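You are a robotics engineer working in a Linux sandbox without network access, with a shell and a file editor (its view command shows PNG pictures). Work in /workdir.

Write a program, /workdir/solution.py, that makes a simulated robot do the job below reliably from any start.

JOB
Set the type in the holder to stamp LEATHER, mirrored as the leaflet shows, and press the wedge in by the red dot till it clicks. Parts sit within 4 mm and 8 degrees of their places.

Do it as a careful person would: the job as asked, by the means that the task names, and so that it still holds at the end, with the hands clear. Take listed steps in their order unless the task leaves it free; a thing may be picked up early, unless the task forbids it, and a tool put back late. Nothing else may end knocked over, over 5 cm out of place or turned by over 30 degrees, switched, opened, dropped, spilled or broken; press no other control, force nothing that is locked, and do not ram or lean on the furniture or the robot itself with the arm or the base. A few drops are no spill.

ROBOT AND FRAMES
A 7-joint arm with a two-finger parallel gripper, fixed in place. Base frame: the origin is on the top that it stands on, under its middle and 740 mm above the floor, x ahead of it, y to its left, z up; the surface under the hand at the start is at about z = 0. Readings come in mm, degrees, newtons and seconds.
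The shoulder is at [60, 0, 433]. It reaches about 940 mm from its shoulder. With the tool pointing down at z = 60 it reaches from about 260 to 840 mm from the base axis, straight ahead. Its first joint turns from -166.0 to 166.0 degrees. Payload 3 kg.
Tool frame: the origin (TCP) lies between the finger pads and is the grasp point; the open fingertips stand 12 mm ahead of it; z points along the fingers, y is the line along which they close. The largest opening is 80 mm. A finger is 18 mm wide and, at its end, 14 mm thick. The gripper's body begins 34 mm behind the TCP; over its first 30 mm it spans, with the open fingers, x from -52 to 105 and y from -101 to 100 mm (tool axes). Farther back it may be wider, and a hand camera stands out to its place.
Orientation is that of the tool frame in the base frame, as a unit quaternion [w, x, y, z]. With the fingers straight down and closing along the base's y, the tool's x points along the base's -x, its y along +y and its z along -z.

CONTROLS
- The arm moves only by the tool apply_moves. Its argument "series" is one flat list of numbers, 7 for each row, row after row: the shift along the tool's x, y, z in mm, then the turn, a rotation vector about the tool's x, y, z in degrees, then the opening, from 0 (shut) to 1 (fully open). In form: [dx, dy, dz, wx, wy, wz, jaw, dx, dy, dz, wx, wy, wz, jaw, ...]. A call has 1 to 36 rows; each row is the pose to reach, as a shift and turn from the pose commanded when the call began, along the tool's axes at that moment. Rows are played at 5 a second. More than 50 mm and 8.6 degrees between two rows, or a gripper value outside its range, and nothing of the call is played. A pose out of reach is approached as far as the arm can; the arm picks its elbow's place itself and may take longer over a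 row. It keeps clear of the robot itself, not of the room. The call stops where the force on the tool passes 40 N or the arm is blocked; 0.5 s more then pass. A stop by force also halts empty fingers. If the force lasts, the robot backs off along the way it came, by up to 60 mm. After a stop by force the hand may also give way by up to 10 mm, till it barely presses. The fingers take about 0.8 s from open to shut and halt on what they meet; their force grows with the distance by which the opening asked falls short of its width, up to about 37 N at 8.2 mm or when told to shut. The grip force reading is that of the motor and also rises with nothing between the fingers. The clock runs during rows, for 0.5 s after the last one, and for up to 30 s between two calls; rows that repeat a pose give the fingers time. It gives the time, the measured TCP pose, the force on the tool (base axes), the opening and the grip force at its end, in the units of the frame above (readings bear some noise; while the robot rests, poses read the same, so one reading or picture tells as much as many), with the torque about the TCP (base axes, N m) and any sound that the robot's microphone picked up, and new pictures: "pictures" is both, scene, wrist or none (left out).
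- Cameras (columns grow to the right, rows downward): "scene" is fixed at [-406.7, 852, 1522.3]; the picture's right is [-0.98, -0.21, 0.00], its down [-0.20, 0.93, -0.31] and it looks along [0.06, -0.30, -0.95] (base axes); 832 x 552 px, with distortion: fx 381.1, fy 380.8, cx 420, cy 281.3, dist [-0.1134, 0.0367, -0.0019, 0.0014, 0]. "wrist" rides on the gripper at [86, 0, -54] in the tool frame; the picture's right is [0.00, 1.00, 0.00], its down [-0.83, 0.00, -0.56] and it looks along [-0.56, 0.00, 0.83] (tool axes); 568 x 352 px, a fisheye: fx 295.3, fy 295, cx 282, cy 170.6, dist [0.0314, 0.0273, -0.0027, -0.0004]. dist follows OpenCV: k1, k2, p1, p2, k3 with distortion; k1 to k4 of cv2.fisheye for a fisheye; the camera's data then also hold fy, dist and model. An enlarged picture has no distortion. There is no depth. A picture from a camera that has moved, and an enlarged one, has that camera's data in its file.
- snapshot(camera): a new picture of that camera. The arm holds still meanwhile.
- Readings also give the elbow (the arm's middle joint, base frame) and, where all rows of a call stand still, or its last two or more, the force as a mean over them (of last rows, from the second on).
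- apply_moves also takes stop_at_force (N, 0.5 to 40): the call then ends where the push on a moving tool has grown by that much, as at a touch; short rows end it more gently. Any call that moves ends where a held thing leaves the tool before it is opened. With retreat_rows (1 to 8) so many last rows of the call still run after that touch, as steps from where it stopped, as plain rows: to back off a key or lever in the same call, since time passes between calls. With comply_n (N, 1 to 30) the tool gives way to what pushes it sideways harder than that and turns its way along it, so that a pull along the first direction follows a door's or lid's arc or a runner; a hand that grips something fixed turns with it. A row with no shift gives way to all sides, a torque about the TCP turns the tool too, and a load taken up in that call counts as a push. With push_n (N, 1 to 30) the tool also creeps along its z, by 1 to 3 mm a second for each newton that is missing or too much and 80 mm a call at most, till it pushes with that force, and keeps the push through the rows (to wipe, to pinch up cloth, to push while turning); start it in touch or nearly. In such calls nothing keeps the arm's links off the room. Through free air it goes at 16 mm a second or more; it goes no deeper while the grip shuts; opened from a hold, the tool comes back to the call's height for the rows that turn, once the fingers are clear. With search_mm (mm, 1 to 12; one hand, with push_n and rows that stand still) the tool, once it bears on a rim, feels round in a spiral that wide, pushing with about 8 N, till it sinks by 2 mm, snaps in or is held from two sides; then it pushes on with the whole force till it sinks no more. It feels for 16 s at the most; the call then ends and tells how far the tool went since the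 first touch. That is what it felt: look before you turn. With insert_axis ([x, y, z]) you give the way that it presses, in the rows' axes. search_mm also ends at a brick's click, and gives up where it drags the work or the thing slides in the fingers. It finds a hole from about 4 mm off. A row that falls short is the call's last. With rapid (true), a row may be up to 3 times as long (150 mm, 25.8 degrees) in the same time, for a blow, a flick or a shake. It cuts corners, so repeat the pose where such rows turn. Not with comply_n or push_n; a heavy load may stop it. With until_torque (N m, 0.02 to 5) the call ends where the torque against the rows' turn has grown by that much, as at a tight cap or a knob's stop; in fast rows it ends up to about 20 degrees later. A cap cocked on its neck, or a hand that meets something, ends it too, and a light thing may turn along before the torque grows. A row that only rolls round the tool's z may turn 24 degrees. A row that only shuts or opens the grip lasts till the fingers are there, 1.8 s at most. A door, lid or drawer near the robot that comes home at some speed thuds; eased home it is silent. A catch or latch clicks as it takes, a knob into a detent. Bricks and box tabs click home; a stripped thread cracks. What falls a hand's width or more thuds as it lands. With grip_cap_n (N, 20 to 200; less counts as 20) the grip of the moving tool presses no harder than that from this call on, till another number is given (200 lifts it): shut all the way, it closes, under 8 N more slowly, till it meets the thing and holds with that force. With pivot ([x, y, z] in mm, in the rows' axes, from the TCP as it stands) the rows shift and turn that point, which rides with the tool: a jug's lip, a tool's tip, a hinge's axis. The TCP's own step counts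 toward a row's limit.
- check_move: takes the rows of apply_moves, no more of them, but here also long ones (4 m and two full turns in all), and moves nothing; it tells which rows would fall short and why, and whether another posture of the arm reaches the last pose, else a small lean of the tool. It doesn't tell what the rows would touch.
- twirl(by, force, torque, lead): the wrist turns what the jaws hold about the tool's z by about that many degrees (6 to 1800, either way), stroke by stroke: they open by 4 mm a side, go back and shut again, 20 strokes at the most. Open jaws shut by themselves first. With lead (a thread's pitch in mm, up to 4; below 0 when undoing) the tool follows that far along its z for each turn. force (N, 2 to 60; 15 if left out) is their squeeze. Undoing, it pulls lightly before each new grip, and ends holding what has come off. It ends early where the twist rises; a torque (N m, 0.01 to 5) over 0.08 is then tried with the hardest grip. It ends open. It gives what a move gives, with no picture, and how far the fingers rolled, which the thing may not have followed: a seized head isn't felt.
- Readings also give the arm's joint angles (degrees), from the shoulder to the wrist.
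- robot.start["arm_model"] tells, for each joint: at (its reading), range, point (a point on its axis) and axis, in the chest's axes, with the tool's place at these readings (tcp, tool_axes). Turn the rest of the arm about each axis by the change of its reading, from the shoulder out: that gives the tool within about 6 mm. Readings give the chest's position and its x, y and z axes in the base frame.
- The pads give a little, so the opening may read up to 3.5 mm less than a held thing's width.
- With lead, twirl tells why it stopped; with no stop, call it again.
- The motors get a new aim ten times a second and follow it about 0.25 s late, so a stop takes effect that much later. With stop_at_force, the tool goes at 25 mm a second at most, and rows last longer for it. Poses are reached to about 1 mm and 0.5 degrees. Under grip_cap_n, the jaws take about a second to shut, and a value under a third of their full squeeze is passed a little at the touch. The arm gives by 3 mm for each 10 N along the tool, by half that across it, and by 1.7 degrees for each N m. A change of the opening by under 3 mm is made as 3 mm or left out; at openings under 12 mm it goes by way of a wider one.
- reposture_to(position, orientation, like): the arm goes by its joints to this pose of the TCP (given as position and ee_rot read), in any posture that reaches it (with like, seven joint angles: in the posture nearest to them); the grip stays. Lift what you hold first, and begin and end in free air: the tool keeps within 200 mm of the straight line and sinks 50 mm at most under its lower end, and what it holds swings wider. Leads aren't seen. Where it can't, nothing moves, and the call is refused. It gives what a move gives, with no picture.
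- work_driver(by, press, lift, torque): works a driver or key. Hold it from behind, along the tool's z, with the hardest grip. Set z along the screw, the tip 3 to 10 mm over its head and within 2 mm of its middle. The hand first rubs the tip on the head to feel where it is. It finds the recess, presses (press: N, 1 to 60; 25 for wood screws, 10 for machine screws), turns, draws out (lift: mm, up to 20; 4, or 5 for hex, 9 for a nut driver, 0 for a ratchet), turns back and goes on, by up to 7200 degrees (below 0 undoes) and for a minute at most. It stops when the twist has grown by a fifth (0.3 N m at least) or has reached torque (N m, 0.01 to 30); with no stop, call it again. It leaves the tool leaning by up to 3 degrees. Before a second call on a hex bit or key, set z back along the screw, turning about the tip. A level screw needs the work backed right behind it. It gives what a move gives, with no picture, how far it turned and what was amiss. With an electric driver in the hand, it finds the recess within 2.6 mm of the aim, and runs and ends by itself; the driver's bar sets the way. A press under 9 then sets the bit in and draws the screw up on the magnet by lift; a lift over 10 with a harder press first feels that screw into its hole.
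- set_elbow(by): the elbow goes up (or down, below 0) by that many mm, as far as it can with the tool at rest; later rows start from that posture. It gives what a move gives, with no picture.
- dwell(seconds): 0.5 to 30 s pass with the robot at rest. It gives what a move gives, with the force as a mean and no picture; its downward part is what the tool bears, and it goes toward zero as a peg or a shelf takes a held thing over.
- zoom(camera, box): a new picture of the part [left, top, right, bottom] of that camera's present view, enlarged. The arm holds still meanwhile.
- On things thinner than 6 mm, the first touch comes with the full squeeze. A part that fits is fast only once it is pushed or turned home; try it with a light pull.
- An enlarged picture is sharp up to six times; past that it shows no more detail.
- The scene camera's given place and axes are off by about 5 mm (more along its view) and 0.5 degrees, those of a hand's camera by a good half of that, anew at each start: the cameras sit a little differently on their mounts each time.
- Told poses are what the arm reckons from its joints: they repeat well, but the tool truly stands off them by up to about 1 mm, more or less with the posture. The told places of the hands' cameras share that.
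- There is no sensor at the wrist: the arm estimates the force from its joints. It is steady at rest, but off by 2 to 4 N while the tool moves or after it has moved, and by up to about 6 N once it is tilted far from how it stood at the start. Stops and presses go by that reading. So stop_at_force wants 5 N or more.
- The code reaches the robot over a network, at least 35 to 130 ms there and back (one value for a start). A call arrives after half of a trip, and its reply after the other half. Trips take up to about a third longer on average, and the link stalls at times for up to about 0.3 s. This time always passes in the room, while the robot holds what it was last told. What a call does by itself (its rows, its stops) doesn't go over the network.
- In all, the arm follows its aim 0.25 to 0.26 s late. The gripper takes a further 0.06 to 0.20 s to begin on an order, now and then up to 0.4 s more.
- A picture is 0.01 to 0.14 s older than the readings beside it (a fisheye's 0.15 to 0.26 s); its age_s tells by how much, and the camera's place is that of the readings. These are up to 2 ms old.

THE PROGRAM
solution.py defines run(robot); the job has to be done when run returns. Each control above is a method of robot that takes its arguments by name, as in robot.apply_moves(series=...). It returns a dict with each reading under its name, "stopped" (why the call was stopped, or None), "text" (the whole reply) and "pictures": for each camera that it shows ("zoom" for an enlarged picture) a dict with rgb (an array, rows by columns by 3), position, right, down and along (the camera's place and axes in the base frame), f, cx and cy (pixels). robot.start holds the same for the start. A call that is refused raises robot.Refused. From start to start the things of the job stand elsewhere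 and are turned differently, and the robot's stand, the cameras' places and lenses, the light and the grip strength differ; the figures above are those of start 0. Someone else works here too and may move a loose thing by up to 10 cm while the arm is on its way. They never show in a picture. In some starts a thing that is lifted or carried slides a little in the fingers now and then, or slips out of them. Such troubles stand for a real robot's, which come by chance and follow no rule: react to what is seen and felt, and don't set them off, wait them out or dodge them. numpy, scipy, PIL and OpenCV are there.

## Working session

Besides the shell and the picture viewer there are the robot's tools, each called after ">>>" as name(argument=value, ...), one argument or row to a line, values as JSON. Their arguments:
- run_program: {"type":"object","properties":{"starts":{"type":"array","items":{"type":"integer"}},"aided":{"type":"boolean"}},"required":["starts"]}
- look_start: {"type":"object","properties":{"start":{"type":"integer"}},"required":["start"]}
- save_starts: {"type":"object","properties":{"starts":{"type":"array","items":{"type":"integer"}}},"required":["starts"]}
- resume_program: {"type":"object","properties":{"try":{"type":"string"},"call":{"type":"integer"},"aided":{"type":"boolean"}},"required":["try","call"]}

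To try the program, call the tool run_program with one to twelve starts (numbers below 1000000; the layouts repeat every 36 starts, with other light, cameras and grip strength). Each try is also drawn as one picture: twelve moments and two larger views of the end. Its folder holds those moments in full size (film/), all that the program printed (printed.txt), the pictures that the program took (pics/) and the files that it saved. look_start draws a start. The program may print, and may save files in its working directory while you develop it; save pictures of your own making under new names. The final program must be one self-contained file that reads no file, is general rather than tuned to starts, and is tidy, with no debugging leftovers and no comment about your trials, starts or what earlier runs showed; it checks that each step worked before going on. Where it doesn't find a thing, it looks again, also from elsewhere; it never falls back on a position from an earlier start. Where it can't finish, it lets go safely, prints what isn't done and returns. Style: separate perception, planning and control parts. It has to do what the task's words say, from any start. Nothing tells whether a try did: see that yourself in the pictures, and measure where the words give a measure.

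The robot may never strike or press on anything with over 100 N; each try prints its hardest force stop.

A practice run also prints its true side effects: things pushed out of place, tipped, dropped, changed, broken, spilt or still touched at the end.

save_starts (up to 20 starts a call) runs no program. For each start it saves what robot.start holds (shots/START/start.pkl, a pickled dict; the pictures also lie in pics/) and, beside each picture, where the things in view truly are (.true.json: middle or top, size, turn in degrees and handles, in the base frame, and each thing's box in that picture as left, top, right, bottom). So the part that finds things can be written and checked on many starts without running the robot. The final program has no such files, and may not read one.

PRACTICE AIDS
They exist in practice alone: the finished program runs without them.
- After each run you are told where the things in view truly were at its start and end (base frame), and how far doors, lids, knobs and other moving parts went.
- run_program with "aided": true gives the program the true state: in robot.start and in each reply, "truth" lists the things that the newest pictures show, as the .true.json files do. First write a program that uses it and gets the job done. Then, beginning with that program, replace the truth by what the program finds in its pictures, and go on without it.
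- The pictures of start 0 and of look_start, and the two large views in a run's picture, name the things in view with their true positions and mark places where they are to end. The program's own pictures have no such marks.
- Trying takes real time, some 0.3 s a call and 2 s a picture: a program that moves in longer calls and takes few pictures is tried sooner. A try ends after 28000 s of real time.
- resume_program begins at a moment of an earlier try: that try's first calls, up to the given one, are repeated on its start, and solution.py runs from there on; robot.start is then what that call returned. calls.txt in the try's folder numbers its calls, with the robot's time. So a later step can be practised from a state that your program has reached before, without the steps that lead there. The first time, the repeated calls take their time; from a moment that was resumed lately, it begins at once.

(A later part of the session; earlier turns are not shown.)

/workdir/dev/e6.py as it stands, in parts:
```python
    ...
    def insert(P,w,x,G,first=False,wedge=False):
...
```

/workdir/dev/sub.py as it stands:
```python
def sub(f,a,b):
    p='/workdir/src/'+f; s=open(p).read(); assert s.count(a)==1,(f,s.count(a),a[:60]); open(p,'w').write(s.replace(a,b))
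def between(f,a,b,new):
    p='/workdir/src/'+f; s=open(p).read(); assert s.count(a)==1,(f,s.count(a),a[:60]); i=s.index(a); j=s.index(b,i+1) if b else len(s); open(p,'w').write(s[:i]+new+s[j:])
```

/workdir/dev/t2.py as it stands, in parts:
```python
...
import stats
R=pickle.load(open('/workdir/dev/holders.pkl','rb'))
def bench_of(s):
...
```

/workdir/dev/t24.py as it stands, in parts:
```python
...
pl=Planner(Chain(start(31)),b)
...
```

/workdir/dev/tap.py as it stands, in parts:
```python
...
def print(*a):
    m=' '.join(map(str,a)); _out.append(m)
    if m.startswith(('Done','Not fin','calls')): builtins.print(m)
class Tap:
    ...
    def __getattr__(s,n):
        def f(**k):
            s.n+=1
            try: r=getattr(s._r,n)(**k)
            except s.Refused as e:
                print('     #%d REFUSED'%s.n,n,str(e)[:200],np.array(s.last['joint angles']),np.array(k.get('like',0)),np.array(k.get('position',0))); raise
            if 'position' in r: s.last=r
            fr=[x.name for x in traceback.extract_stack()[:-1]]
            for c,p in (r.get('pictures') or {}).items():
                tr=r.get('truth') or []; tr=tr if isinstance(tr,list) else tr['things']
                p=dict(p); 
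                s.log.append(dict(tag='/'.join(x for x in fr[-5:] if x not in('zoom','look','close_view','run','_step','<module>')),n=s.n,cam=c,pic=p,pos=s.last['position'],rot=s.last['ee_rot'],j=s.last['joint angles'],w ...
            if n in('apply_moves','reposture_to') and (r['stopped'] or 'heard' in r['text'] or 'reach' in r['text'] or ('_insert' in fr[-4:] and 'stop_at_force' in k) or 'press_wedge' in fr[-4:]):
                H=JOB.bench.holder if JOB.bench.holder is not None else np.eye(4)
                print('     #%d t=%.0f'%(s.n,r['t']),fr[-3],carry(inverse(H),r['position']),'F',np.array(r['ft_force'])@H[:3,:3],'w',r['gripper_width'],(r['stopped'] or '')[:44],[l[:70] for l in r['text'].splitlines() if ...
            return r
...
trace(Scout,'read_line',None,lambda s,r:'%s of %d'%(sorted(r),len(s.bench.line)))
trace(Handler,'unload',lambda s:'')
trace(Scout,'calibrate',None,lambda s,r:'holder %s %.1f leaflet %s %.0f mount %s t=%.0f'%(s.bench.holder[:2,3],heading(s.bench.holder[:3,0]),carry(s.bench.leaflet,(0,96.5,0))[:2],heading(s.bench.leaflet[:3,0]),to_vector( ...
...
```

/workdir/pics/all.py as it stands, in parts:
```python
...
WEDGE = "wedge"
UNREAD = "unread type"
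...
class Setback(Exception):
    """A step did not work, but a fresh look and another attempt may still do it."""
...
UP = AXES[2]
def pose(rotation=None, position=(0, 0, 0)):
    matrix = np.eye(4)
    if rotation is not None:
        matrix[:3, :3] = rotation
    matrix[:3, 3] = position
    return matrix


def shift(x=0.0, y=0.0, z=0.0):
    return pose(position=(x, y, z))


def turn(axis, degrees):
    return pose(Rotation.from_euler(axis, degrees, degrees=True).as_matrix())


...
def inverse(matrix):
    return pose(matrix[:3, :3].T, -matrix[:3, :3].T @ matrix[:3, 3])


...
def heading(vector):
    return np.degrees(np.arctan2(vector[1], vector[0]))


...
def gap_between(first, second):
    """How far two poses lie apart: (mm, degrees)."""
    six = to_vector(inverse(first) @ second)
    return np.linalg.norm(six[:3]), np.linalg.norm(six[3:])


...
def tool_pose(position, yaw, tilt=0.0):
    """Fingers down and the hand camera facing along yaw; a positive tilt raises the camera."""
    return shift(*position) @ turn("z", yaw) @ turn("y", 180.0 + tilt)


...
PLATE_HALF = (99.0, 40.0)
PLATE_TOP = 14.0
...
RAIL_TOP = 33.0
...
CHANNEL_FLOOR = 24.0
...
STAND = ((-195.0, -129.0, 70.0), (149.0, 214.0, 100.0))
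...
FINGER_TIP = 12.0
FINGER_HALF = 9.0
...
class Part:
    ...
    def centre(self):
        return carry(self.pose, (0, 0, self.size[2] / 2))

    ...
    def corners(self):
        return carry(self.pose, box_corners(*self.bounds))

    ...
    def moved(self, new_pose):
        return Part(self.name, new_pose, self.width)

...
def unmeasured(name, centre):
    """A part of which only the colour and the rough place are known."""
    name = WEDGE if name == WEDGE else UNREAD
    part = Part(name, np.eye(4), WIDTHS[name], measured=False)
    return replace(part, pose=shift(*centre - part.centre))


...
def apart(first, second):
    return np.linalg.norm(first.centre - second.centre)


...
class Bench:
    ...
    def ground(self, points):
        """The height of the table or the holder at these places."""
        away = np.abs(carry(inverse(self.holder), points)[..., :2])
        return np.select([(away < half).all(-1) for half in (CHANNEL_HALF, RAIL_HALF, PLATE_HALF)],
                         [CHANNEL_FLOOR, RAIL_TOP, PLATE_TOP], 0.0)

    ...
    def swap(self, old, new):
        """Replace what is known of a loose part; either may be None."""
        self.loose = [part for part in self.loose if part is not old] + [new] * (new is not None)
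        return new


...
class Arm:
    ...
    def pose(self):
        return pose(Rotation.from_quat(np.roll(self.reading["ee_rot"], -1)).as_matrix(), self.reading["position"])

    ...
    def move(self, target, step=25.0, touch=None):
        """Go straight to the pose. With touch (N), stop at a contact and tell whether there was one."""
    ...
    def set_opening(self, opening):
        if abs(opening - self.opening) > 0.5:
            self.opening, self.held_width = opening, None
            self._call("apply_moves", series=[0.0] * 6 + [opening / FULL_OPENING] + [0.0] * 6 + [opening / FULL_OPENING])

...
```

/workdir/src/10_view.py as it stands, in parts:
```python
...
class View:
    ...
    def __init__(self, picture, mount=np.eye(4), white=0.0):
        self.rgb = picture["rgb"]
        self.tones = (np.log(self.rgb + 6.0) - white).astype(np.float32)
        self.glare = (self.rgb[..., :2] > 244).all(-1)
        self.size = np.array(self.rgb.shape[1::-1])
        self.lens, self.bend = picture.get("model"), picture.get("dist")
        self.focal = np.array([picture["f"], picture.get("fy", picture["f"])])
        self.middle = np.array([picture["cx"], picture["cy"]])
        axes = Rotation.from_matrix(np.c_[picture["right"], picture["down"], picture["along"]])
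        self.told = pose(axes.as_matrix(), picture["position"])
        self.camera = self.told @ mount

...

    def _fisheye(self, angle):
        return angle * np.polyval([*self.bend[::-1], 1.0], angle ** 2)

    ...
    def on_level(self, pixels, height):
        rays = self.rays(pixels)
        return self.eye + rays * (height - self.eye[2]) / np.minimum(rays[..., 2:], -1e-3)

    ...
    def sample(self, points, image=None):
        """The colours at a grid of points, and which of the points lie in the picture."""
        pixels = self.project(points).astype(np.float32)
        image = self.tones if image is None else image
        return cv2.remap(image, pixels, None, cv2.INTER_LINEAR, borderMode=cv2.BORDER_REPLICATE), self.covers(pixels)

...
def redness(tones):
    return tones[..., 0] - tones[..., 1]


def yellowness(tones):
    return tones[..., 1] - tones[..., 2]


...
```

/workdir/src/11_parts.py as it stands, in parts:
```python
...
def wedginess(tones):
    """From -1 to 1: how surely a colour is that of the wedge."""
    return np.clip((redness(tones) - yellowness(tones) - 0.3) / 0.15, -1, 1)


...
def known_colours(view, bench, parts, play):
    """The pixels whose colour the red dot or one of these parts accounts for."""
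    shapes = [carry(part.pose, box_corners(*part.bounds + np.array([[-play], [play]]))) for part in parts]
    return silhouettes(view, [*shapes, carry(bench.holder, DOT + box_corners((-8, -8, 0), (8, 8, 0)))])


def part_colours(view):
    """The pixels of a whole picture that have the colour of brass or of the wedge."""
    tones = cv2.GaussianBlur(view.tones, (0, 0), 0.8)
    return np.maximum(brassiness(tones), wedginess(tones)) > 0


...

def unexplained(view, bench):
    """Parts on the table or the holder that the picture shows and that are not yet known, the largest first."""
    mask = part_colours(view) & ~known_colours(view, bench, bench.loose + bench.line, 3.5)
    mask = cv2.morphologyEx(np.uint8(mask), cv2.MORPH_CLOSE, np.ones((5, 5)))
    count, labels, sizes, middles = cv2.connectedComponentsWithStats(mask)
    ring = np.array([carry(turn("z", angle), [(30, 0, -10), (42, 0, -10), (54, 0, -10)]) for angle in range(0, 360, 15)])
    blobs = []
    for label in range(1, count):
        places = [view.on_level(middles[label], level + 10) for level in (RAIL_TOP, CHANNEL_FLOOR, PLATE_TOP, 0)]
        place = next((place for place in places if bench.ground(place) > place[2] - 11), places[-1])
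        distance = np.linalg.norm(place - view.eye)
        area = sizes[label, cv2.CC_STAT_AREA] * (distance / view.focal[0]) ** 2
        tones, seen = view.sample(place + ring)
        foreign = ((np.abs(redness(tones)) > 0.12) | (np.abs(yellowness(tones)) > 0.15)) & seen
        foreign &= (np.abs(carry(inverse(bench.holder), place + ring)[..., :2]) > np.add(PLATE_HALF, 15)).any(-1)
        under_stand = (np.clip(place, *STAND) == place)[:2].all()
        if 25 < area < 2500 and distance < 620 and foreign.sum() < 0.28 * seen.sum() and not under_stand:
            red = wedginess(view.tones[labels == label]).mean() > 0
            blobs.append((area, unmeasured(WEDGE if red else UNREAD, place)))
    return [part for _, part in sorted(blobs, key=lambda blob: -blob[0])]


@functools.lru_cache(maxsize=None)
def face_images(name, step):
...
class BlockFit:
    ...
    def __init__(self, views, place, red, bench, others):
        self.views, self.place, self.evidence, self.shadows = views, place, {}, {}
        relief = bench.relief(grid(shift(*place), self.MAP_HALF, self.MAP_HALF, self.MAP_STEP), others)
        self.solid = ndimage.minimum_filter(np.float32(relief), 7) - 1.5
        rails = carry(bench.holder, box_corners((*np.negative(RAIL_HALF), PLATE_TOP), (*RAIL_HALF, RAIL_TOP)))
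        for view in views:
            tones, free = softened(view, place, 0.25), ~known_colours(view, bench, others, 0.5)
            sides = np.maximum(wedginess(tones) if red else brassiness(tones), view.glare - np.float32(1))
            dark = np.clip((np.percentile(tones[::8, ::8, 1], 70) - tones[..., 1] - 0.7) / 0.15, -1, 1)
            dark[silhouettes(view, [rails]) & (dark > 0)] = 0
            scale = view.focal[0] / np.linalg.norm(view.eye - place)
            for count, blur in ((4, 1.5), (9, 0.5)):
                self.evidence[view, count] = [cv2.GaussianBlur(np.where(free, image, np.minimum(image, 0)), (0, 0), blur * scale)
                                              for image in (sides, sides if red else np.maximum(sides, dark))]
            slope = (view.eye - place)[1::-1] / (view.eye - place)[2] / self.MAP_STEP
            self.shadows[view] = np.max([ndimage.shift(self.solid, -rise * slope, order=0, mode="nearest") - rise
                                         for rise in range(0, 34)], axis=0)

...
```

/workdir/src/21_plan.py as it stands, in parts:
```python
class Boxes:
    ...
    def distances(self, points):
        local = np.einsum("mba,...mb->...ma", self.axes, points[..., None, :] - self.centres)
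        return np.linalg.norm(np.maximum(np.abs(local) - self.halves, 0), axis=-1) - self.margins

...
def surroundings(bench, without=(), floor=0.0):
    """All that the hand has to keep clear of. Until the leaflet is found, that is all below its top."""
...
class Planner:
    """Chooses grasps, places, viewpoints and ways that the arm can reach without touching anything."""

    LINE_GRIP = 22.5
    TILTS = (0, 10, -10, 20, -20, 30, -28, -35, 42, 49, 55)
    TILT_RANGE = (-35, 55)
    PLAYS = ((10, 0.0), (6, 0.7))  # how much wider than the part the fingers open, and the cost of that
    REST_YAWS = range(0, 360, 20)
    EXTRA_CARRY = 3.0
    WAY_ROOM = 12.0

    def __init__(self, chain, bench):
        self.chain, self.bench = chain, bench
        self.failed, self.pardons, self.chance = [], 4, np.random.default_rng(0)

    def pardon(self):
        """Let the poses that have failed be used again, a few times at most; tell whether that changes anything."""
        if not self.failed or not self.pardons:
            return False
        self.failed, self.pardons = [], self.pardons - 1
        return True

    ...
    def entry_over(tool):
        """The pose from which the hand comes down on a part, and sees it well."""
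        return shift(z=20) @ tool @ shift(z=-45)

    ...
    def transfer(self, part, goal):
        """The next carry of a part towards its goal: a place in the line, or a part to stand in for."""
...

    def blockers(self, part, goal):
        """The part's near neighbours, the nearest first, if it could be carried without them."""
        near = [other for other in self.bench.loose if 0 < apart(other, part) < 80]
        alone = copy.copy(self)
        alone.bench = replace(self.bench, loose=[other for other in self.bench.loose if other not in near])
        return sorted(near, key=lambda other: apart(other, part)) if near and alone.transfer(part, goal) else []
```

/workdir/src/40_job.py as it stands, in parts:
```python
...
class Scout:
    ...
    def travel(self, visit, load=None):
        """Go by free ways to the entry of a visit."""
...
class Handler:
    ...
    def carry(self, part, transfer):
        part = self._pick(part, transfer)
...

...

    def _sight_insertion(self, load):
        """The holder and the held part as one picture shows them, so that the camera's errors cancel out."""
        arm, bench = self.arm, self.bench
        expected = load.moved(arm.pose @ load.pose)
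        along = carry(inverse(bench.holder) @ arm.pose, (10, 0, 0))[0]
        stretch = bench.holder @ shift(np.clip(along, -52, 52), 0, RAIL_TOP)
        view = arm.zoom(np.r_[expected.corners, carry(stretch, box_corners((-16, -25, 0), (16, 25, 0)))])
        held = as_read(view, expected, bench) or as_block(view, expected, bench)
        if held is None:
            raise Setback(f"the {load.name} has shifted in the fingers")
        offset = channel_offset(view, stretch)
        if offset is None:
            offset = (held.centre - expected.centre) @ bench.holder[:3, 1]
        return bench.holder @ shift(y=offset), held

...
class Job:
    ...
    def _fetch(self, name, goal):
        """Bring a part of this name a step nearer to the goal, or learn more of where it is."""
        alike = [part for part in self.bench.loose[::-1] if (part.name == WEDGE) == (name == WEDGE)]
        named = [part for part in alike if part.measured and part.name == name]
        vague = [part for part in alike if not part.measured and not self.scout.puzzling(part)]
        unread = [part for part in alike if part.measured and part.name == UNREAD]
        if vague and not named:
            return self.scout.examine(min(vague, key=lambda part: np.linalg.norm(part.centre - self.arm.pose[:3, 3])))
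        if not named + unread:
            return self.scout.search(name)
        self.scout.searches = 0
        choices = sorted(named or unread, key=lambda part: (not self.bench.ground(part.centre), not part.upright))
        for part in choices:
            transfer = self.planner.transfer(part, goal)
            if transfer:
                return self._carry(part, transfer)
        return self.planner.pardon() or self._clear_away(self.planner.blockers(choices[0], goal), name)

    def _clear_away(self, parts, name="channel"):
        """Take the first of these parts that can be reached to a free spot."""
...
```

```bash
cd /workdir && cat > /tmp/e5.py <<'E'
import sys; sys.path.insert(0,'/workdir/dev')
from sub import *
sub('10_view.py','''    def _fisheye(self, angle):''','''    @functools.cached_property
    def light(self):
        """How much brighter than the table each pixel is."""
        return self.tones[..., 0] - np.percentile(self.tones[::8, ::8, 0], 70)

    def _fisheye(self, angle):''') if 0 else None
between('11_parts.py','def unexplained(view, bench):','@functools.lru_cache','''def on_work_table(view, place, bench):
    """Whether a place lies in the open, with the holder or the table's own colour round it."""
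    ring = place + [carry(turn("z", angle), [(30, 0, -10), (42, 0, -10), (54, 0, -10)]) for angle in range(0, 360, 15)]
    tones, seen = view.sample(ring)
    foreign = ((np.abs(redness(tones)) > 0.12) | (np.abs(yellowness(tones)) > 0.15)) & seen
    foreign &= (np.abs(carry(inverse(bench.holder), ring)[..., :2]) > np.add(PLATE_HALF, 15)).any(-1)
    under_stand = (np.clip(place, *STAND) == place)[:2].all()
    return foreign.sum() < 0.28 * seen.sum() and not under_stand


def unexplained(view, bench):
    """Parts on the table or the holder that the picture shows and that are not yet known, the largest first."""
    mask = part_colours(view) & ~known_colours(view, bench, bench.loose + bench.line, 3.5)
    mask = cv2.morphologyEx(np.uint8(mask), cv2.MORPH_CLOSE, np.ones((5, 5)))
    count, labels, sizes, middles = cv2.connectedComponentsWithStats(mask)
    blobs = []
    for label in range(1, count):
        places = [view.on_level(middles[label], level + 10) for level in (RAIL_TOP, CHANNEL_FLOOR, PLATE_TOP, 0)]
        place = next((place for place in places if bench.ground(place) > place[2] - 11), places[-1])
        distance = np.linalg.norm(place - view.eye)
        area = sizes[label, cv2.CC_STAT_AREA] * (distance / view.focal[0]) ** 2
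        if 25 < area < 2500 and distance < 620 and on_work_table(view, place, bench):
            tones = view.tones[labels == label]
            mere_reflection = np.percentile(tones[:, 0], 90) < view.table_tones[0] - 1.1
            if not mere_reflection:
                blobs.append((area, unmeasured(WEDGE if wedginess(tones).mean() > 0 else UNREAD, place)))
    return [part for _, part in sorted(blobs, key=lambda blob: -blob[0])]


''')
sub('10_view.py','''        self.glare =''','''        self.table_tones = np.percentile(self.tones[::8, ::8], 70, axis=(0, 1))
        self.glare =''')
sub('11_parts.py','np.percentile(tones[::8, ::8, 1], 70) - tones[..., 1]','view.table_tones[1] - tones[..., 1]')
sub('21_plan.py','''    def blockers(self, part, goal):''','''    def pull(self, part, goal):
        """How the shut fingertips can draw a part to where it can be gripped: (visit, way), or None."""
        top = (*part.centre[:2], part.corners[:, 2].max())
        choices = list(itertools.product(range(0, 360, 15), (-35, -20, 20, 35, 50), (0, 5, -5)))
        poses = np.array([tool_pose(top, yaw, tilt) @ shift(np.sign(tilt) * FINGER_HALF, side, -FINGER_TIP)
                          for yaw, tilt, side in choices])
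        ways = -self.PULL * poses[:, :3, 2] * (1, 1, 0) / np.linalg.norm(poses[:, :2, 2], axis=1, keepdims=True)
        visits = self.visits(poses, [self.entry_over(tool) for tool in poses], 0.0, [part])
        slides = self.visits(poses, [shift(*way) @ tool for way, tool in zip(ways, poses)], 0.0, [part])
        pulls = [(visit.cost + slide.cost + abs(side) / 10, visit, way)
                 for (_, _, side), visit, slide, way in zip(choices, visits, slides, ways) if visit and slide]
        around = surroundings(self.bench, [part])
        for _, visit, way in sorted(pulls, key=lambda pull: pull[0])[:8]:
            track = np.linspace(part.centre + way / 4, part.centre + way, 6)
            drawn = part.moved(shift(*way) @ part.pose)
            if around.distances(track)[:, 1:].min() > 10 and self._among(part, drawn).transfer(drawn, goal):
                return visit, way
        return None

    def _among(self, *changes):
        pass

    def blockers(self, part, goal):''')
between('21_plan.py','''    def _among(self, *changes):''',None,'''    def _supposing(self, gone, come=()):
        """A planner for the bench as it would be without some loose parts, and with others."""
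        planner = copy.copy(self)
        planner.bench = replace(self.bench, loose=[*(part for part in self.bench.loose if part not in gone), *come])
        return planner

    def blockers(self, part, goal):
        """The part's near neighbours, the nearest first, if it could be carried without them."""
        near = sorted((other for other in self.bench.loose if 0 < apart(other, part) < 80),
                      key=lambda other: apart(other, part))
        return near if near and self._supposing(near).transfer(part, goal) else []
''')
sub('21_plan.py','self._among(part, drawn).transfer','self._supposing([part], [drawn]).transfer')
sub('21_plan.py','''    WAY_ROOM = 12.0
''','''    WAY_ROOM = 12.0
    PULL = 60.0
''')
sub('40_job.py','''    def _sight_insertion(self, load):''','''    def pull(self, part, visit, way):
        """Lay the shut fingertips on a part and draw it along the table."""
        arm = self.arm
        arm.set_opening(0.0)
        self.scout.travel(visit)
        self.planner.failed.append(visit.pose)
        part = self.bench.swap(part, unmeasured(part.name, part.centre))
        touched = (arm.move(visit.pose @ shift(z=-10), step=5, touch=8)
                   or arm.move(shift(z=-5) @ visit.pose, step=1, touch=5))
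        if not touched or gap_between(arm.pose, visit.pose)[0] > 5:
            raise Setback(f"the fingertips did not come to rest on the {part.name}")
        self.bench.swap(part, unmeasured(part.name, part.centre + way))
        arm.move(shift(*way - UP) @ arm.pose, step=3, touch=15)
        arm.move(shift(z=30) @ arm.commanded)

    def _sight_insertion(self, load):''')
sub('40_job.py','''        return self.planner.pardon() or self._clear_away(self.planner.blockers(choices[0], goal), name)
''','''        return self.planner.pardon() or self._free(choices[0], goal)

    def _free(self, part, goal):
        """Draw a part that cannot be gripped into the open, or else clear its neighbours away."""
        pull = self.planner.pull(part, goal)
        if pull:
            self.handler.pull(part, *pull)
        else:
            self._clear_away(self.planner.blockers(part, goal), part.name)
''')
E
python3 /tmp/e5.py; cat > dev/t25.py <<'E'
from t24 import *
t0=time.time(); v,w=pl.pull(E,7); print('tilt %.0f'%np.degrees(np.arctan2(v.pose[2,0],-v.pose[2,2])),'yaw %.0f'%heading(-v.pose[:3,0]),v.pose[:3,3],w,v.cost,v.joints,time.time()-t0)
E
python3 dev/t25.py; sed -i "s/^trace(Handler,'unload'/trace(Handler,'pull',lambda s,p,v,w:'%s tilt %.0f way %s'%(desc(p),tl(v.pose),w))\n&/" dev/tap.py; sed -i "s/or 'press_wedge' in fr\[-4:\])/or 'press_wedge' in fr[-4:] or 'pull' in fr[-3:])/" dev/tap.py; dev/mk.sh
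```

```text
85.0
tilt 50 yaw -90 [799.   153.59  30.61] [ -0. -60.   0.] 2.0791184771375786 [-21.94  79.11  36.51  62.16  16.45  53.42  68.4 ] 1.8576722145080566
```

>>> run_program(
  starts=[103,108,112,113,114,115,116,117,118,119,120,121],
)

```text
start 103: the program ran to its end; ended at 474 s after 336 calls; force stops 0; side effects: none; picture: runs/028_start103/film.png
truly, at the start (base frame, mm): letter l type middle [276.0, -3.0, 12.0], turned -147.0 degrees; letter e type middle [517.0, 35.0, 12.0], turned 151.0 degrees; letter a type middle [703.0, 74.0, 12.0], turned -91.0 degrees; letter t type middle [418.0, -196.0, 12.0], turned 68.0 degrees; letter h type middle [892.0, -61.0, 12.0], turned -128.0 degrees; letter e type middle [676.0, -97.0, 12.0], turned -85.0 degrees; letter r type middle [209.0, -150.0, 12.0], turned 32.0 degrees; locking wedge middle [793.0, 158.0, 8.0], turned -94.0 degrees; letter f type middle [225.0, -75.0, 12.0], turned -3.0 degrees
truly, at the end (base frame, mm): letter l type middle [528.0, -55.0, 36.0], turned 0.0 degrees; letter e type middle [515.0, -55.0, 36.0], turned 0.0 degrees; letter a type middle [500.0, -55.0, 36.0], turned 0.0 degrees; letter t type middle [485.0, -55.0, 36.0], turned 0.0 degrees; letter h type middle [470.0, -55.0, 36.0], turned 180.0 degrees; letter e type middle [455.0, -55.0, 36.0], turned 0.0 degrees; letter r type middle [441.0, -55.0, 36.0], turned 0.0 degrees; locking wedge middle [793.0, 158.0, 8.0], turned -94.0 degrees; letter p type middle [655.0, -5.0, 12.0], turned 5.0 degrees; letter k type middle [725.0, -75.0, 12.0], turned -6.0 degrees; stamp leaflet middle [548.0, 208.0, 133.0], turned 2.0 degrees
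Not finished: the wedge cannot be reached. Left to do: set the wedge, press the wedge home.
calls 336 pics 86 t 473.9 cpu 43 setbacks 2 slips 1 refusals 1

start 108: the program ran to its end; ended at 1339 s after 753 calls; force stops 0; side effects: none; picture: runs/028_start108/film.png
truly, at the start (base frame, mm): letter l type middle [279.0, 298.0, 12.0], turned 44.0 degrees; letter e type middle [190.0, 269.0, 12.0], turned -145.0 degrees; letter a type middle [296.0, -210.0, 12.0], turned -144.0 degrees; letter t type middle [236.0, 170.0, 12.0], turned -124.0 degrees; letter h type middle [225.0, -362.0, 12.0], turned -167.0 degrees; letter e type middle [364.0, -142.0, 12.0], turned 171.0 degrees; letter r type middle [130.0, 343.0, 12.0], turned 13.0 degrees; locking wedge middle [246.0, -265.0, 8.0], turned 30.0 degrees; letter k type middle [225.0, -225.0, 12.0], turned -96.0 degrees; letter p type middle [295.0, -155.0, 12.0], turned -85.0 degrees
truly, at the end (base frame, mm): letter l type middle [245.0, -28.0, 36.0], turned -90.0 degrees; letter e type middle [245.0, 45.0, 36.0], turned -90.0 degrees; letter a type middle [245.0, 0.0, 36.0], turned -90.0 degrees; letter t type middle [245.0, 15.0, 36.0], turned -90.0 degrees; letter h type middle [245.0, 30.0, 36.0], turned -90.0 degrees; letter e type middle [245.0, -15.0, 36.0], turned -90.0 degrees; letter r type middle [245.0, 59.0, 36.0], turned -90.0 degrees; locking wedge middle [245.0, 76.0, 35.0], turned -90.0 degrees; stamp leaflet middle [481.0, 102.0, 133.0], turned -95.0 degrees; letter p type middle [295.0, -155.0, 12.0], turned -85.0 degrees; letter f type middle [225.0, 275.0, 12.0], turned -93.0 degrees; letter k type middle [225.0, -225.0, 12.0], turned -96.0 degrees
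Done: the line is set for LEATHER, mirrored, and the wedge has clicked.
calls 753 pics 178 t 1338.8 cpu 243 setbacks 8 slips 0 refusals 15

start 112: the program ran to its end; ended at 424 s after 287 calls; force stops 0; side effects: none; picture: runs/028_start112/film.png
truly, at the start (base frame, mm): letter l type middle [283.0, 300.0, 12.0], turned 38.0 degrees; letter e type middle [322.0, 391.0, 12.0], turned 160.0 degrees; letter a type middle [617.0, 280.0, 12.0], turned -87.0 degrees; letter t type middle [456.0, 355.0, 12.0], turned 171.0 degrees; letter h type middle [740.0, 37.0, 12.0], turned -162.0 degrees; letter e type middle [558.0, 46.0, 12.0], turned 8.0 degrees; letter r type middle [163.0, 344.0, 12.0], turned -20.0 degrees; locking wedge middle [691.0, 135.0, 8.0], turned 105.0 degrees; stamp leaflet middle [587.0, 527.0, 133.0], turned -11.0 degrees; letter p type middle [655.0, 295.0, 12.0], turned 5.0 degrees; letter f type middle [225.0, 225.0, 12.0], turned -3.0 degrees; letter k type middle [725.0, 225.0, 12.0], turned -6.0 degrees
truly, at the end (base frame, mm): letter l type middle [528.0, 245.0, 36.0], turned 0.0 degrees; letter e type middle [515.0, 245.0, 36.0], turned 0.0 degrees; letter a type middle [500.0, 245.0, 36.0], turned 0.0 degrees; letter t type middle [485.0, 245.0, 36.0], turned 0.0 degrees; letter h type middle [470.0, 245.0, 36.0], turned -180.0 degrees; letter e type middle [455.0, 245.0, 36.0], turned 0.0 degrees; letter r type middle [441.0, 245.0, 36.0], turned 0.0 degrees; locking wedge middle [424.0, 245.0, 35.0], turned 180.0 degrees; letter p type middle [655.0, 295.0, 12.0], turned 5.0 degrees; stamp leaflet middle [587.0, 527.0, 133.0], turned -11.0 degrees; letter f type middle [225.0, 225.0,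 12.0], turned -3.0 degrees; letter k type middle [725.0, 225.0, 12.0], turned -6.0 degrees
Done: the line is set for LEATHER, mirrored, and the wedge has clicked.
calls 287 pics 77 t 423.4 cpu 30 setbacks 1 slips 0 refusals 0

start 113: the program ran to its end; ended at 782 s after 493 calls; force stops 0; side effects: none; picture: runs/028_start113/film.png
truly, at the start (base frame, mm): letter l type middle [166.0, 383.0, 12.0], turned 22.0 degrees; letter e type middle [282.0, 301.0, 12.0], turned 151.0 degrees; letter a type middle [833.0, 257.0, 12.0], turned -25.0 degrees; letter t type middle [270.0, 130.0, 12.0], turned 153.0 degrees; letter h type middle [720.0, 316.0, 12.0], turned 152.0 degrees; letter e type middle [640.0, 157.0, 12.0], turned 5.0 degrees; letter r type middle [232.0, 275.0, 12.0], turned -140.0 degrees; locking wedge middle [763.0, 332.0, 8.0], turned 84.0 degrees; letter f type middle [225.0, 225.0, 12.0], turned -3.0 degrees; stamp leaflet middle [440.0, 472.0, 133.0], turned -3.0 degrees
truly, at the end (base frame, mm): letter l type middle [528.0, 245.0, 36.0], turned 0.0 degrees; letter e type middle [515.0, 245.0, 36.0], turned 0.0 degrees; letter a type middle [500.0, 245.0, 36.0], turned 0.0 degrees; letter t type middle [485.0, 245.0, 36.0], turned 0.0 degrees; letter h type middle [470.0, 245.0, 36.0], turned 180.0 degrees; letter e type middle [455.0, 245.0, 36.0], turned 0.0 degrees; letter r type middle [441.0, 245.0, 36.0], turned 0.0 degrees; locking wedge middle [424.0, 245.0, 35.0], turned 0.0 degrees; stamp leaflet middle [440.0, 472.0, 133.0], turned -3.0 degrees; letter p type middle [655.0, 295.0, 12.0], turned 5.0 degrees; letter k type middle [725.0, 225.0, 12.0], turned -6.0 degrees; letter f type middle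 [225.0, 225.0, 12.0], turned -3.0 degrees
Done: the line is set for LEATHER, mirrored, and the wedge has clicked.
calls 493 pics 132 t 782.0 cpu 95 setbacks 3 slips 2 refusals 0

start 114: the program ran to its end; ended at 654 s after 435 calls; force stops 0; side effects: none; picture: runs/028_start114/film.png
truly, at the start (base frame, mm): letter l type middle [428.0, 75.0, 12.0], turned 100.0 degrees; letter e type middle [408.0, -58.0, 12.0], turned 163.0 degrees; letter a type middle [655.0, -315.0, 12.0], turned 114.0 degrees; letter t type middle [345.0, -108.0, 12.0], turned -9.0 degrees; letter h type middle [711.0, -315.0, 12.0], turned -103.0 degrees; letter e type middle [449.0, -242.0, 12.0], turned -12.0 degrees; letter r type middle [345.0, 83.0, 12.0], turned -78.0 degrees; locking wedge middle [705.0, -203.0, 8.0], turned -108.0 degrees; letter f type middle [318.0, 0.0, 12.0], turned -48.0 degrees; letter p type middle [672.0, -254.0, 12.0], turned -40.0 degrees; stamp leaflet middle [775.0, -57.0, 133.0], turned -38.0 degrees
truly, at the end (base frame, mm): letter l type middle [547.0, -200.0, 36.0], turned -45.0 degrees; letter e type middle [495.0, -149.0, 36.0], turned -45.0 degrees; letter a type middle [527.0, -180.0, 36.0], turned -45.0 degrees; letter t type middle [516.0, -169.0, 36.0], turned -45.0 degrees; letter h type middle [506.0, -159.0, 36.0], turned -45.0 degrees; letter e type middle [538.0, -191.0, 36.0], turned -45.0 degrees; letter r type middle [485.0, -138.0, 36.0], turned -45.0 degrees; locking wedge middle [473.0, -126.0, 35.0], turned 135.0 degrees; letter p type middle [672.0, -254.0, 12.0], turned -40.0 degrees; stamp leaflet middle [775.0, -57.0, 133.0], turned -38.0 degrees; letter f type middle [318.0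, 0.0, 12.0], turned -48.0 degrees; letter k type middle [672.0, -353.0, 12.0], turned -51.0 degrees
Done: the line is set for LEATHER, mirrored, and the wedge has clicked.
calls 435 pics 116 t 654.0 cpu 61 setbacks 3 slips 3 refusals 1

start 115: the program ran to its end; ended at 465 s after 301 calls; force stops 0; side effects: none; picture: runs/028_start115/film.png
truly, at the start (base frame, mm): letter l type middle [256.0, 82.0, 12.0], turned 62.0 degrees; letter e type middle [399.0, -76.0, 12.0], turned -77.0 degrees; letter a type middle [787.0, -296.0, 12.0], turned 115.0 degrees; letter t type middle [469.0, 61.0, 12.0], turned 55.0 degrees; letter h type middle [513.0, -500.0, 12.0], turned -173.0 degrees; letter e type middle [658.0, -202.0, 12.0], turned -161.0 degrees; letter r type middle [340.0, 37.0, 12.0], turned -131.0 degrees; locking wedge middle [592.0, -345.0, 8.0], turned -126.0 degrees; stamp leaflet middle [685.0, 66.0, 133.0], turned -47.0 degrees; letter f type middle [318.0, 0.0, 12.0], turned -48.0 degrees; letter p type middle [672.0, -254.0, 12.0], turned -40.0 degrees
truly, at the end (base frame, mm): letter l type middle [547.0, -200.0, 36.0], turned -45.0 degrees; letter e type middle [495.0, -148.0, 36.0], turned -45.0 degrees; letter a type middle [527.0, -180.0, 36.0], turned -45.0 degrees; letter t type middle [516.0, -169.0, 36.0], turned -45.0 degrees; letter h type middle [505.0, -159.0, 36.0], turned 135.0 degrees; letter e type middle [537.0, -191.0, 36.0], turned -45.0 degrees; letter r type middle [485.0, -139.0, 36.0], turned -45.0 degrees; locking wedge middle [473.0, -126.0, 35.0], turned -45.0 degrees; letter p type middle [672.0, -254.0, 12.0], turned -40.0 degrees; stamp leaflet middle [685.0, 66.0, 133.0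], turned -47.0 degrees; letter f type middle [318.0, 0.0, 12.0], turned -48.0 degrees; letter k type middle [672.0, -353.0, 12.0], turned -51.0 degrees
Done: the line is set for LEATHER, mirrored, and the wedge has clicked.
calls 301 pics 77 t 465.2 cpu 34 setbacks 0 slips 0 refusals 0

start 116: the program ran to its end; ended at 424 s after 294 calls; force stops 1, the hardest at 40 N; side effects: none; picture: runs/028_start116/film.png
truly, at the start (base frame, mm): letter l type middle [464.0, 14.0, 12.0], turned -165.0 degrees; letter e type middle [437.0, -42.0, 12.0], turned 60.0 degrees; letter a type middle [695.0, -307.0, 12.0], turned 41.0 degrees; letter t type middle [412.0, -185.0, 12.0], turned -87.0 degrees; letter h type middle [604.0, -470.0, 12.0], turned -49.0 degrees; letter e type middle [665.0, -199.0, 12.0], turned 136.0 degrees; letter r type middle [260.0, 110.0, 12.0], turned 37.0 degrees; locking wedge middle [666.0, -466.0, 8.0], turned -77.0 degrees; letter k type middle [672.0, -353.0, 12.0], turned -51.0 degrees
truly, at the end (base frame, mm): letter l type middle [547.0, -200.0, 36.0], turned -45.0 degrees; letter e type middle [495.0, -148.0, 36.0], turned -45.0 degrees; letter a type middle [527.0, -180.0, 36.0], turned -45.0 degrees; letter t type middle [516.0, -169.0, 36.0], turned -45.0 degrees; letter h type middle [505.0, -159.0, 36.0], turned -45.0 degrees; letter e type middle [538.0, -191.0, 36.0], turned -45.0 degrees; letter r type middle [485.0, -138.0, 36.0], turned -45.0 degrees; locking wedge middle [473.0, -126.0, 35.0], turned -45.0 degrees; letter p type middle [672.0, -254.0, 12.0], turned -40.0 degrees; stamp leaflet middle [633.0, 86.0, 133.0], turned -31.0 degrees; letter f type middle [318.0, 0.0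, 12.0], turned -48.0 degrees; letter k type middle [672.0, -353.0, 12.0], turned -51.0 degrees
Done: the line is set for LEATHER, mirrored, and the wedge has clicked.
calls 294 pics 78 t 423.8 cpu 40 setbacks 1 slips 0 refusals 0

start 117: the program ran to its end; ended at 483 s after 321 calls; force stops 0; side effects: none; picture: runs/028_start117/film.png
truly, at the start (base frame, mm): letter l type middle [362.0, 62.0, 12.0], turned 130.0 degrees; letter e type middle [461.0, -69.0, 12.0], turned 133.0 degrees; letter a type middle [609.0, -456.0, 12.0], turned 78.0 degrees; letter t type middle [370.0, 6.0, 12.0], turned -55.0 degrees; letter h type middle [727.0, -479.0, 12.0], turned -25.0 degrees; letter e type middle [652.0, -212.0, 12.0], turned -101.0 degrees; letter r type middle [340.0, 114.0, 12.0], turned 148.0 degrees; locking wedge middle [751.0, -330.0, 8.0], turned -73.0 degrees
truly, at the end (base frame, mm): letter l type middle [476.0, -200.0, 36.0], turned -45.0 degrees; letter e type middle [467.0, -191.0, 36.0], turned -45.0 degrees; letter a type middle [456.0, -181.0, 36.0], turned -45.0 degrees; letter t type middle [445.0, -170.0, 36.0], turned -45.0 degrees; letter h type middle [435.0, -159.0, 36.0], turned -45.0 degrees; letter e type middle [424.0, -149.0, 36.0], turned -45.0 degrees; letter r type middle [414.0, -138.0, 36.0], turned -45.0 degrees; locking wedge middle [402.0, -126.0, 35.0], turned -45.0 degrees; letter p type middle [601.0, -255.0, 12.0], turned -40.0 degrees; letter k type middle [601.0, -354.0, 12.0], turned -51.0 degrees; stamp leaflet middle [717.0, -51.0, 133.0], turned -54.0 degrees; letter f type middle [247.0, 0.0, 12.0], turned -48.0 degrees
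Done: the line is set for LEATHER, mirrored, and the wedge has clicked.
calls 321 pics 84 t 482.9 cpu 35 setbacks 1 slips 0 refusals 0

start 118: the program ran to its end; ended at 441 s after 305 calls; force stops 0; side effects: none; picture: runs/028_start118/film.png
truly, at the start (base frame, mm): letter l type middle [228.0, 239.0, 12.0], turned 57.0 degrees; letter e type middle [330.0, 282.0, 12.0], turned -153.0 degrees; letter a type middle [675.0, 254.0, 12.0], turned 142.0 degrees; letter t type middle [282.0, 190.0, 12.0], turned 171.0 degrees; letter h type middle [642.0, 141.0, 12.0], turned 96.0 degrees; letter e type middle [546.0, 124.0, 12.0], turned 110.0 degrees; letter r type middle [146.0, 323.0, 12.0], turned -39.0 degrees; locking wedge middle [759.0, 252.0, 8.0], turned -57.0 degrees; letter p type middle [605.0, 245.0, 12.0], turned 5.0 degrees; stamp leaflet middle [448.0, 445.0, 133.0], turned 10.0 degrees; letter k type middle [675.0, 175.0, 12.0], turned -6.0 degrees; letter f type middle [175.0, 175.0, 12.0], turned -3.0 degrees
truly, at the end (base frame, mm): letter l type middle [478.0, 195.0, 36.0], turned 0.0 degrees; letter e type middle [465.0, 195.0, 36.0], turned 0.0 degrees; letter a type middle [450.0, 195.0, 36.0], turned 0.0 degrees; letter t type middle [435.0, 195.0, 36.0], turned 0.0 degrees; letter h type middle [420.0, 195.0, 36.0], turned -180.0 degrees; letter e type middle [405.0, 195.0, 36.0], turned 0.0 degrees; letter r type middle [391.0, 195.0, 36.0], turned 0.0 degrees; locking wedge middle [374.0, 195.0, 35.0], turned 0.0 degrees; stamp leaflet middle [448.0, 445.0, 133.0], turned 10.0 degrees; letter p type middle [605.0, 245.0, 12.0], turned 5.0 degrees; letter f type middle [175.0, 175.0, 12.0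], turned -3.0 degrees; letter k type middle [675.0, 175.0, 12.0], turned -6.0 degrees
Done: the line is set for LEATHER, mirrored, and the wedge has clicked.
calls 305 pics 75 t 440.7 cpu 40 setbacks 0 slips 0 refusals 0

start 119: the program ran to its end; ended at 385 s after 257 calls; force stops 0; side effects: none; picture: runs/028_start119/film.png
truly, at the start (base frame, mm): letter l type middle [167.0, -194.0, 12.0], turned -29.0 degrees; letter e type middle [299.0, -201.0, 12.0], turned 75.0 degrees; letter a type middle [650.0, -183.0, 12.0], turned 100.0 degrees; letter t type middle [365.0, -244.0, 12.0], turned -35.0 degrees; letter h type middle [683.0, -338.0, 12.0], turned -76.0 degrees; letter e type middle [574.0, -396.0, 12.0], turned -165.0 degrees; letter r type middle [181.0, -282.0, 12.0], turned 105.0 degrees; locking wedge middle [710.0, -116.0, 8.0], turned -119.0 degrees; stamp leaflet middle [483.0, 75.0, 133.0], turned 16.0 degrees; letter p type middle [655.0, -105.0, 12.0], turned 5.0 degrees; letter k type middle [725.0, -175.0, 12.0], turned -6.0 degrees; letter f type middle [225.0, -175.0, 12.0], turned -3.0 degrees
truly, at the end (base frame, mm): letter l type middle [528.0, -155.0, 36.0], turned 0.0 degrees; letter e type middle [455.0, -155.0, 36.0], turned 1.0 degrees; letter a type middle [500.0, -155.0, 36.0], turned 0.0 degrees; letter t type middle [485.0, -155.0, 36.0], turned 0.0 degrees; letter h type middle [470.0, -155.0, 36.0], turned 1.0 degrees; letter e type middle [515.0, -155.0, 36.0], turned 0.0 degrees; letter r type middle [440.0, -155.0, 36.0], turned 0.0 degrees; locking wedge middle [424.0, -155.0, 35.0], turned 0.0 degrees; stamp leaflet middle [483.0, 75.0, 133.0], turned 16.0 degrees; letter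 p type middle [655.0, -105.0, 12.0], turned 5.0 degrees; letter f type middle [225.0, -175.0, 12.0], turned -3.0 degrees; letter k type middle [725.0, -175.0, 12.0], turned -6.0 degrees
Done: the line is set for LEATHER, mirrored, and the wedge has clicked.
calls 257 pics 66 t 385.0 cpu 31 setbacks 0 slips 0 refusals 0

start 120: the program ran to its end; ended at 542 s after 355 calls; force stops 0; side effects: none; picture: runs/028_start120/film.png
truly, at the start (base frame, mm): letter l type middle [370.0, 76.0, 12.0], turned -136.0 degrees; letter e type middle [444.0, 16.0, 12.0], turned 135.0 degrees; letter a type middle [747.0, -269.0, 12.0], turned -92.0 degrees; letter t type middle [370.0, 13.0, 12.0], turned -139.0 degrees; letter h type middle [790.0, -400.0, 12.0], turned 177.0 degrees; letter e type middle [639.0, -270.0, 12.0], turned -129.0 degrees; letter r type middle [283.0, -18.0, 12.0], turned 105.0 degrees; locking wedge middle [813.0, -306.0, 8.0], turned -152.0 degrees; letter k type middle [672.0, -353.0, 12.0], turned -51.0 degrees; letter p type middle [672.0, -254.0, 12.0], turned -40.0 degrees
truly, at the end (base frame, mm): letter l type middle [547.0, -200.0, 36.0], turned -45.0 degrees; letter e type middle [495.0, -148.0, 36.0], turned -45.0 degrees; letter a type middle [527.0, -180.0, 36.0], turned -45.0 degrees; letter t type middle [516.0, -170.0, 36.0], turned -45.0 degrees; letter h type middle [505.0, -159.0, 36.0], turned -45.0 degrees; letter e type middle [538.0, -191.0, 36.0], turned -45.0 degrees; letter r type middle [485.0, -139.0, 36.0], turned -45.0 degrees; locking wedge middle [473.0, -126.0, 35.0], turned 135.0 degrees; letter p type middle [672.0, -254.0, 12.0], turned -40.0 degrees; stamp leaflet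 middle [725.0, 15.0, 133.0], turned -33.0 degrees; letter f type middle [318.0, 0.0, 12.0], turned -48.0 degrees; letter k type middle [672.0, -353.0, 12.0], turned -51.0 degrees
Done: the line is set for LEATHER, mirrored, and the wedge has clicked.
calls 355 pics 88 t 542.0 cpu 46 setbacks 1 slips 1 refusals 0

start 121: the program ran to its end; ended at 514 s after 362 calls; force stops 0; side effects: none; picture: runs/028_start121/film.png
truly, at the start (base frame, mm): letter l type middle [162.0, -285.0, 12.0], turned 102.0 degrees; letter e type middle [148.0, -196.0, 12.0], turned 54.0 degrees; letter a type middle [489.0, -589.0, 12.0], turned -94.0 degrees; letter t type middle [214.0, -264.0, 12.0], turned 180.0 degrees; letter h type middle [422.0, -737.0, 12.0], turned 60.0 degrees; letter e type middle [487.0, -529.0, 12.0], turned 78.0 degrees; letter r type middle [19.0, -241.0, 12.0], turned -2.0 degrees; locking wedge middle [565.0, -407.0, 8.0], turned 146.0 degrees; stamp leaflet middle [395.0, -138.0, 133.0], turned -50.0 degrees; letter p type middle [460.0, -467.0, 12.0], turned -40.0 degrees
truly, at the end (base frame, mm): letter l type middle [335.0, -412.0, 36.0], turned -45.0 degrees; letter e type middle [325.0, -403.0, 36.0], turned -45.0 degrees; letter a type middle [315.0, -392.0, 36.0], turned -45.0 degrees; letter t type middle [304.0, -381.0, 36.0], turned -45.0 degrees; letter h type middle [294.0, -371.0, 36.0], turned 135.0 degrees; letter e type middle [283.0, -361.0, 36.0], turned -45.0 degrees; letter r type middle [273.0, -350.0, 36.0], turned -45.0 degrees; locking wedge middle [261.0, -338.0, 35.0], turned -45.0 degrees; letter p type middle [460.0, -467.0, 12.0], turned -40.0 degrees; stamp leaflet middle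 [395.0, -138.0, 133.0], turned -50.0 degrees; letter f type middle [106.0, -212.0, 12.0], turned -48.0 degrees; letter k type middle [460.0, -566.0, 12.0], turned -51.0 degrees
Done: the line is set for LEATHER, mirrored, and the wedge has clicked.
calls 362 pics 93 t 514.0 cpu 35 setbacks 3 slips 1 refusals 0
```

```bash
cd /workdir; wc -l src/*.py; ls runs | tail -15; cat dev/tr.sh; cat dev/mk.sh
```

```text
   291 src/00_base.py
   224 src/10_view.py
   342 src/11_parts.py
   103 src/20_kin.py
   483 src/21_plan.py
   112 src/30_control.py
   552 src/40_job.py
  2107 total
027_start109
027_start110
027_start111
028_start103
028_start108
028_start112
028_start113
028_start114
028_start115
028_start116
028_start117
028_start118
028_start119
028_start120
028_start121
#!/bin/sh
# short trace
for r in "$@"; do echo "== $r"; grep -v "REFUSED\|_insert \[.*\[\]$\|^    check -> \|^    channel\|^    seen .* \[" /workdir/runs/$r/trace.txt | sed 's/stopped in row [0-9]*: the force on the tool cha[a-z]*/touch/; s/ up\[0 0 1\]//g; s/  */ /g' | cut -c1-${W:-210}; done
#!/bin/sh
cd /workdir; cat src/*.py dev/tap.py $1 > solution.py; python3 -c "import ast;ast.parse(open('solution.py').read())"
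```

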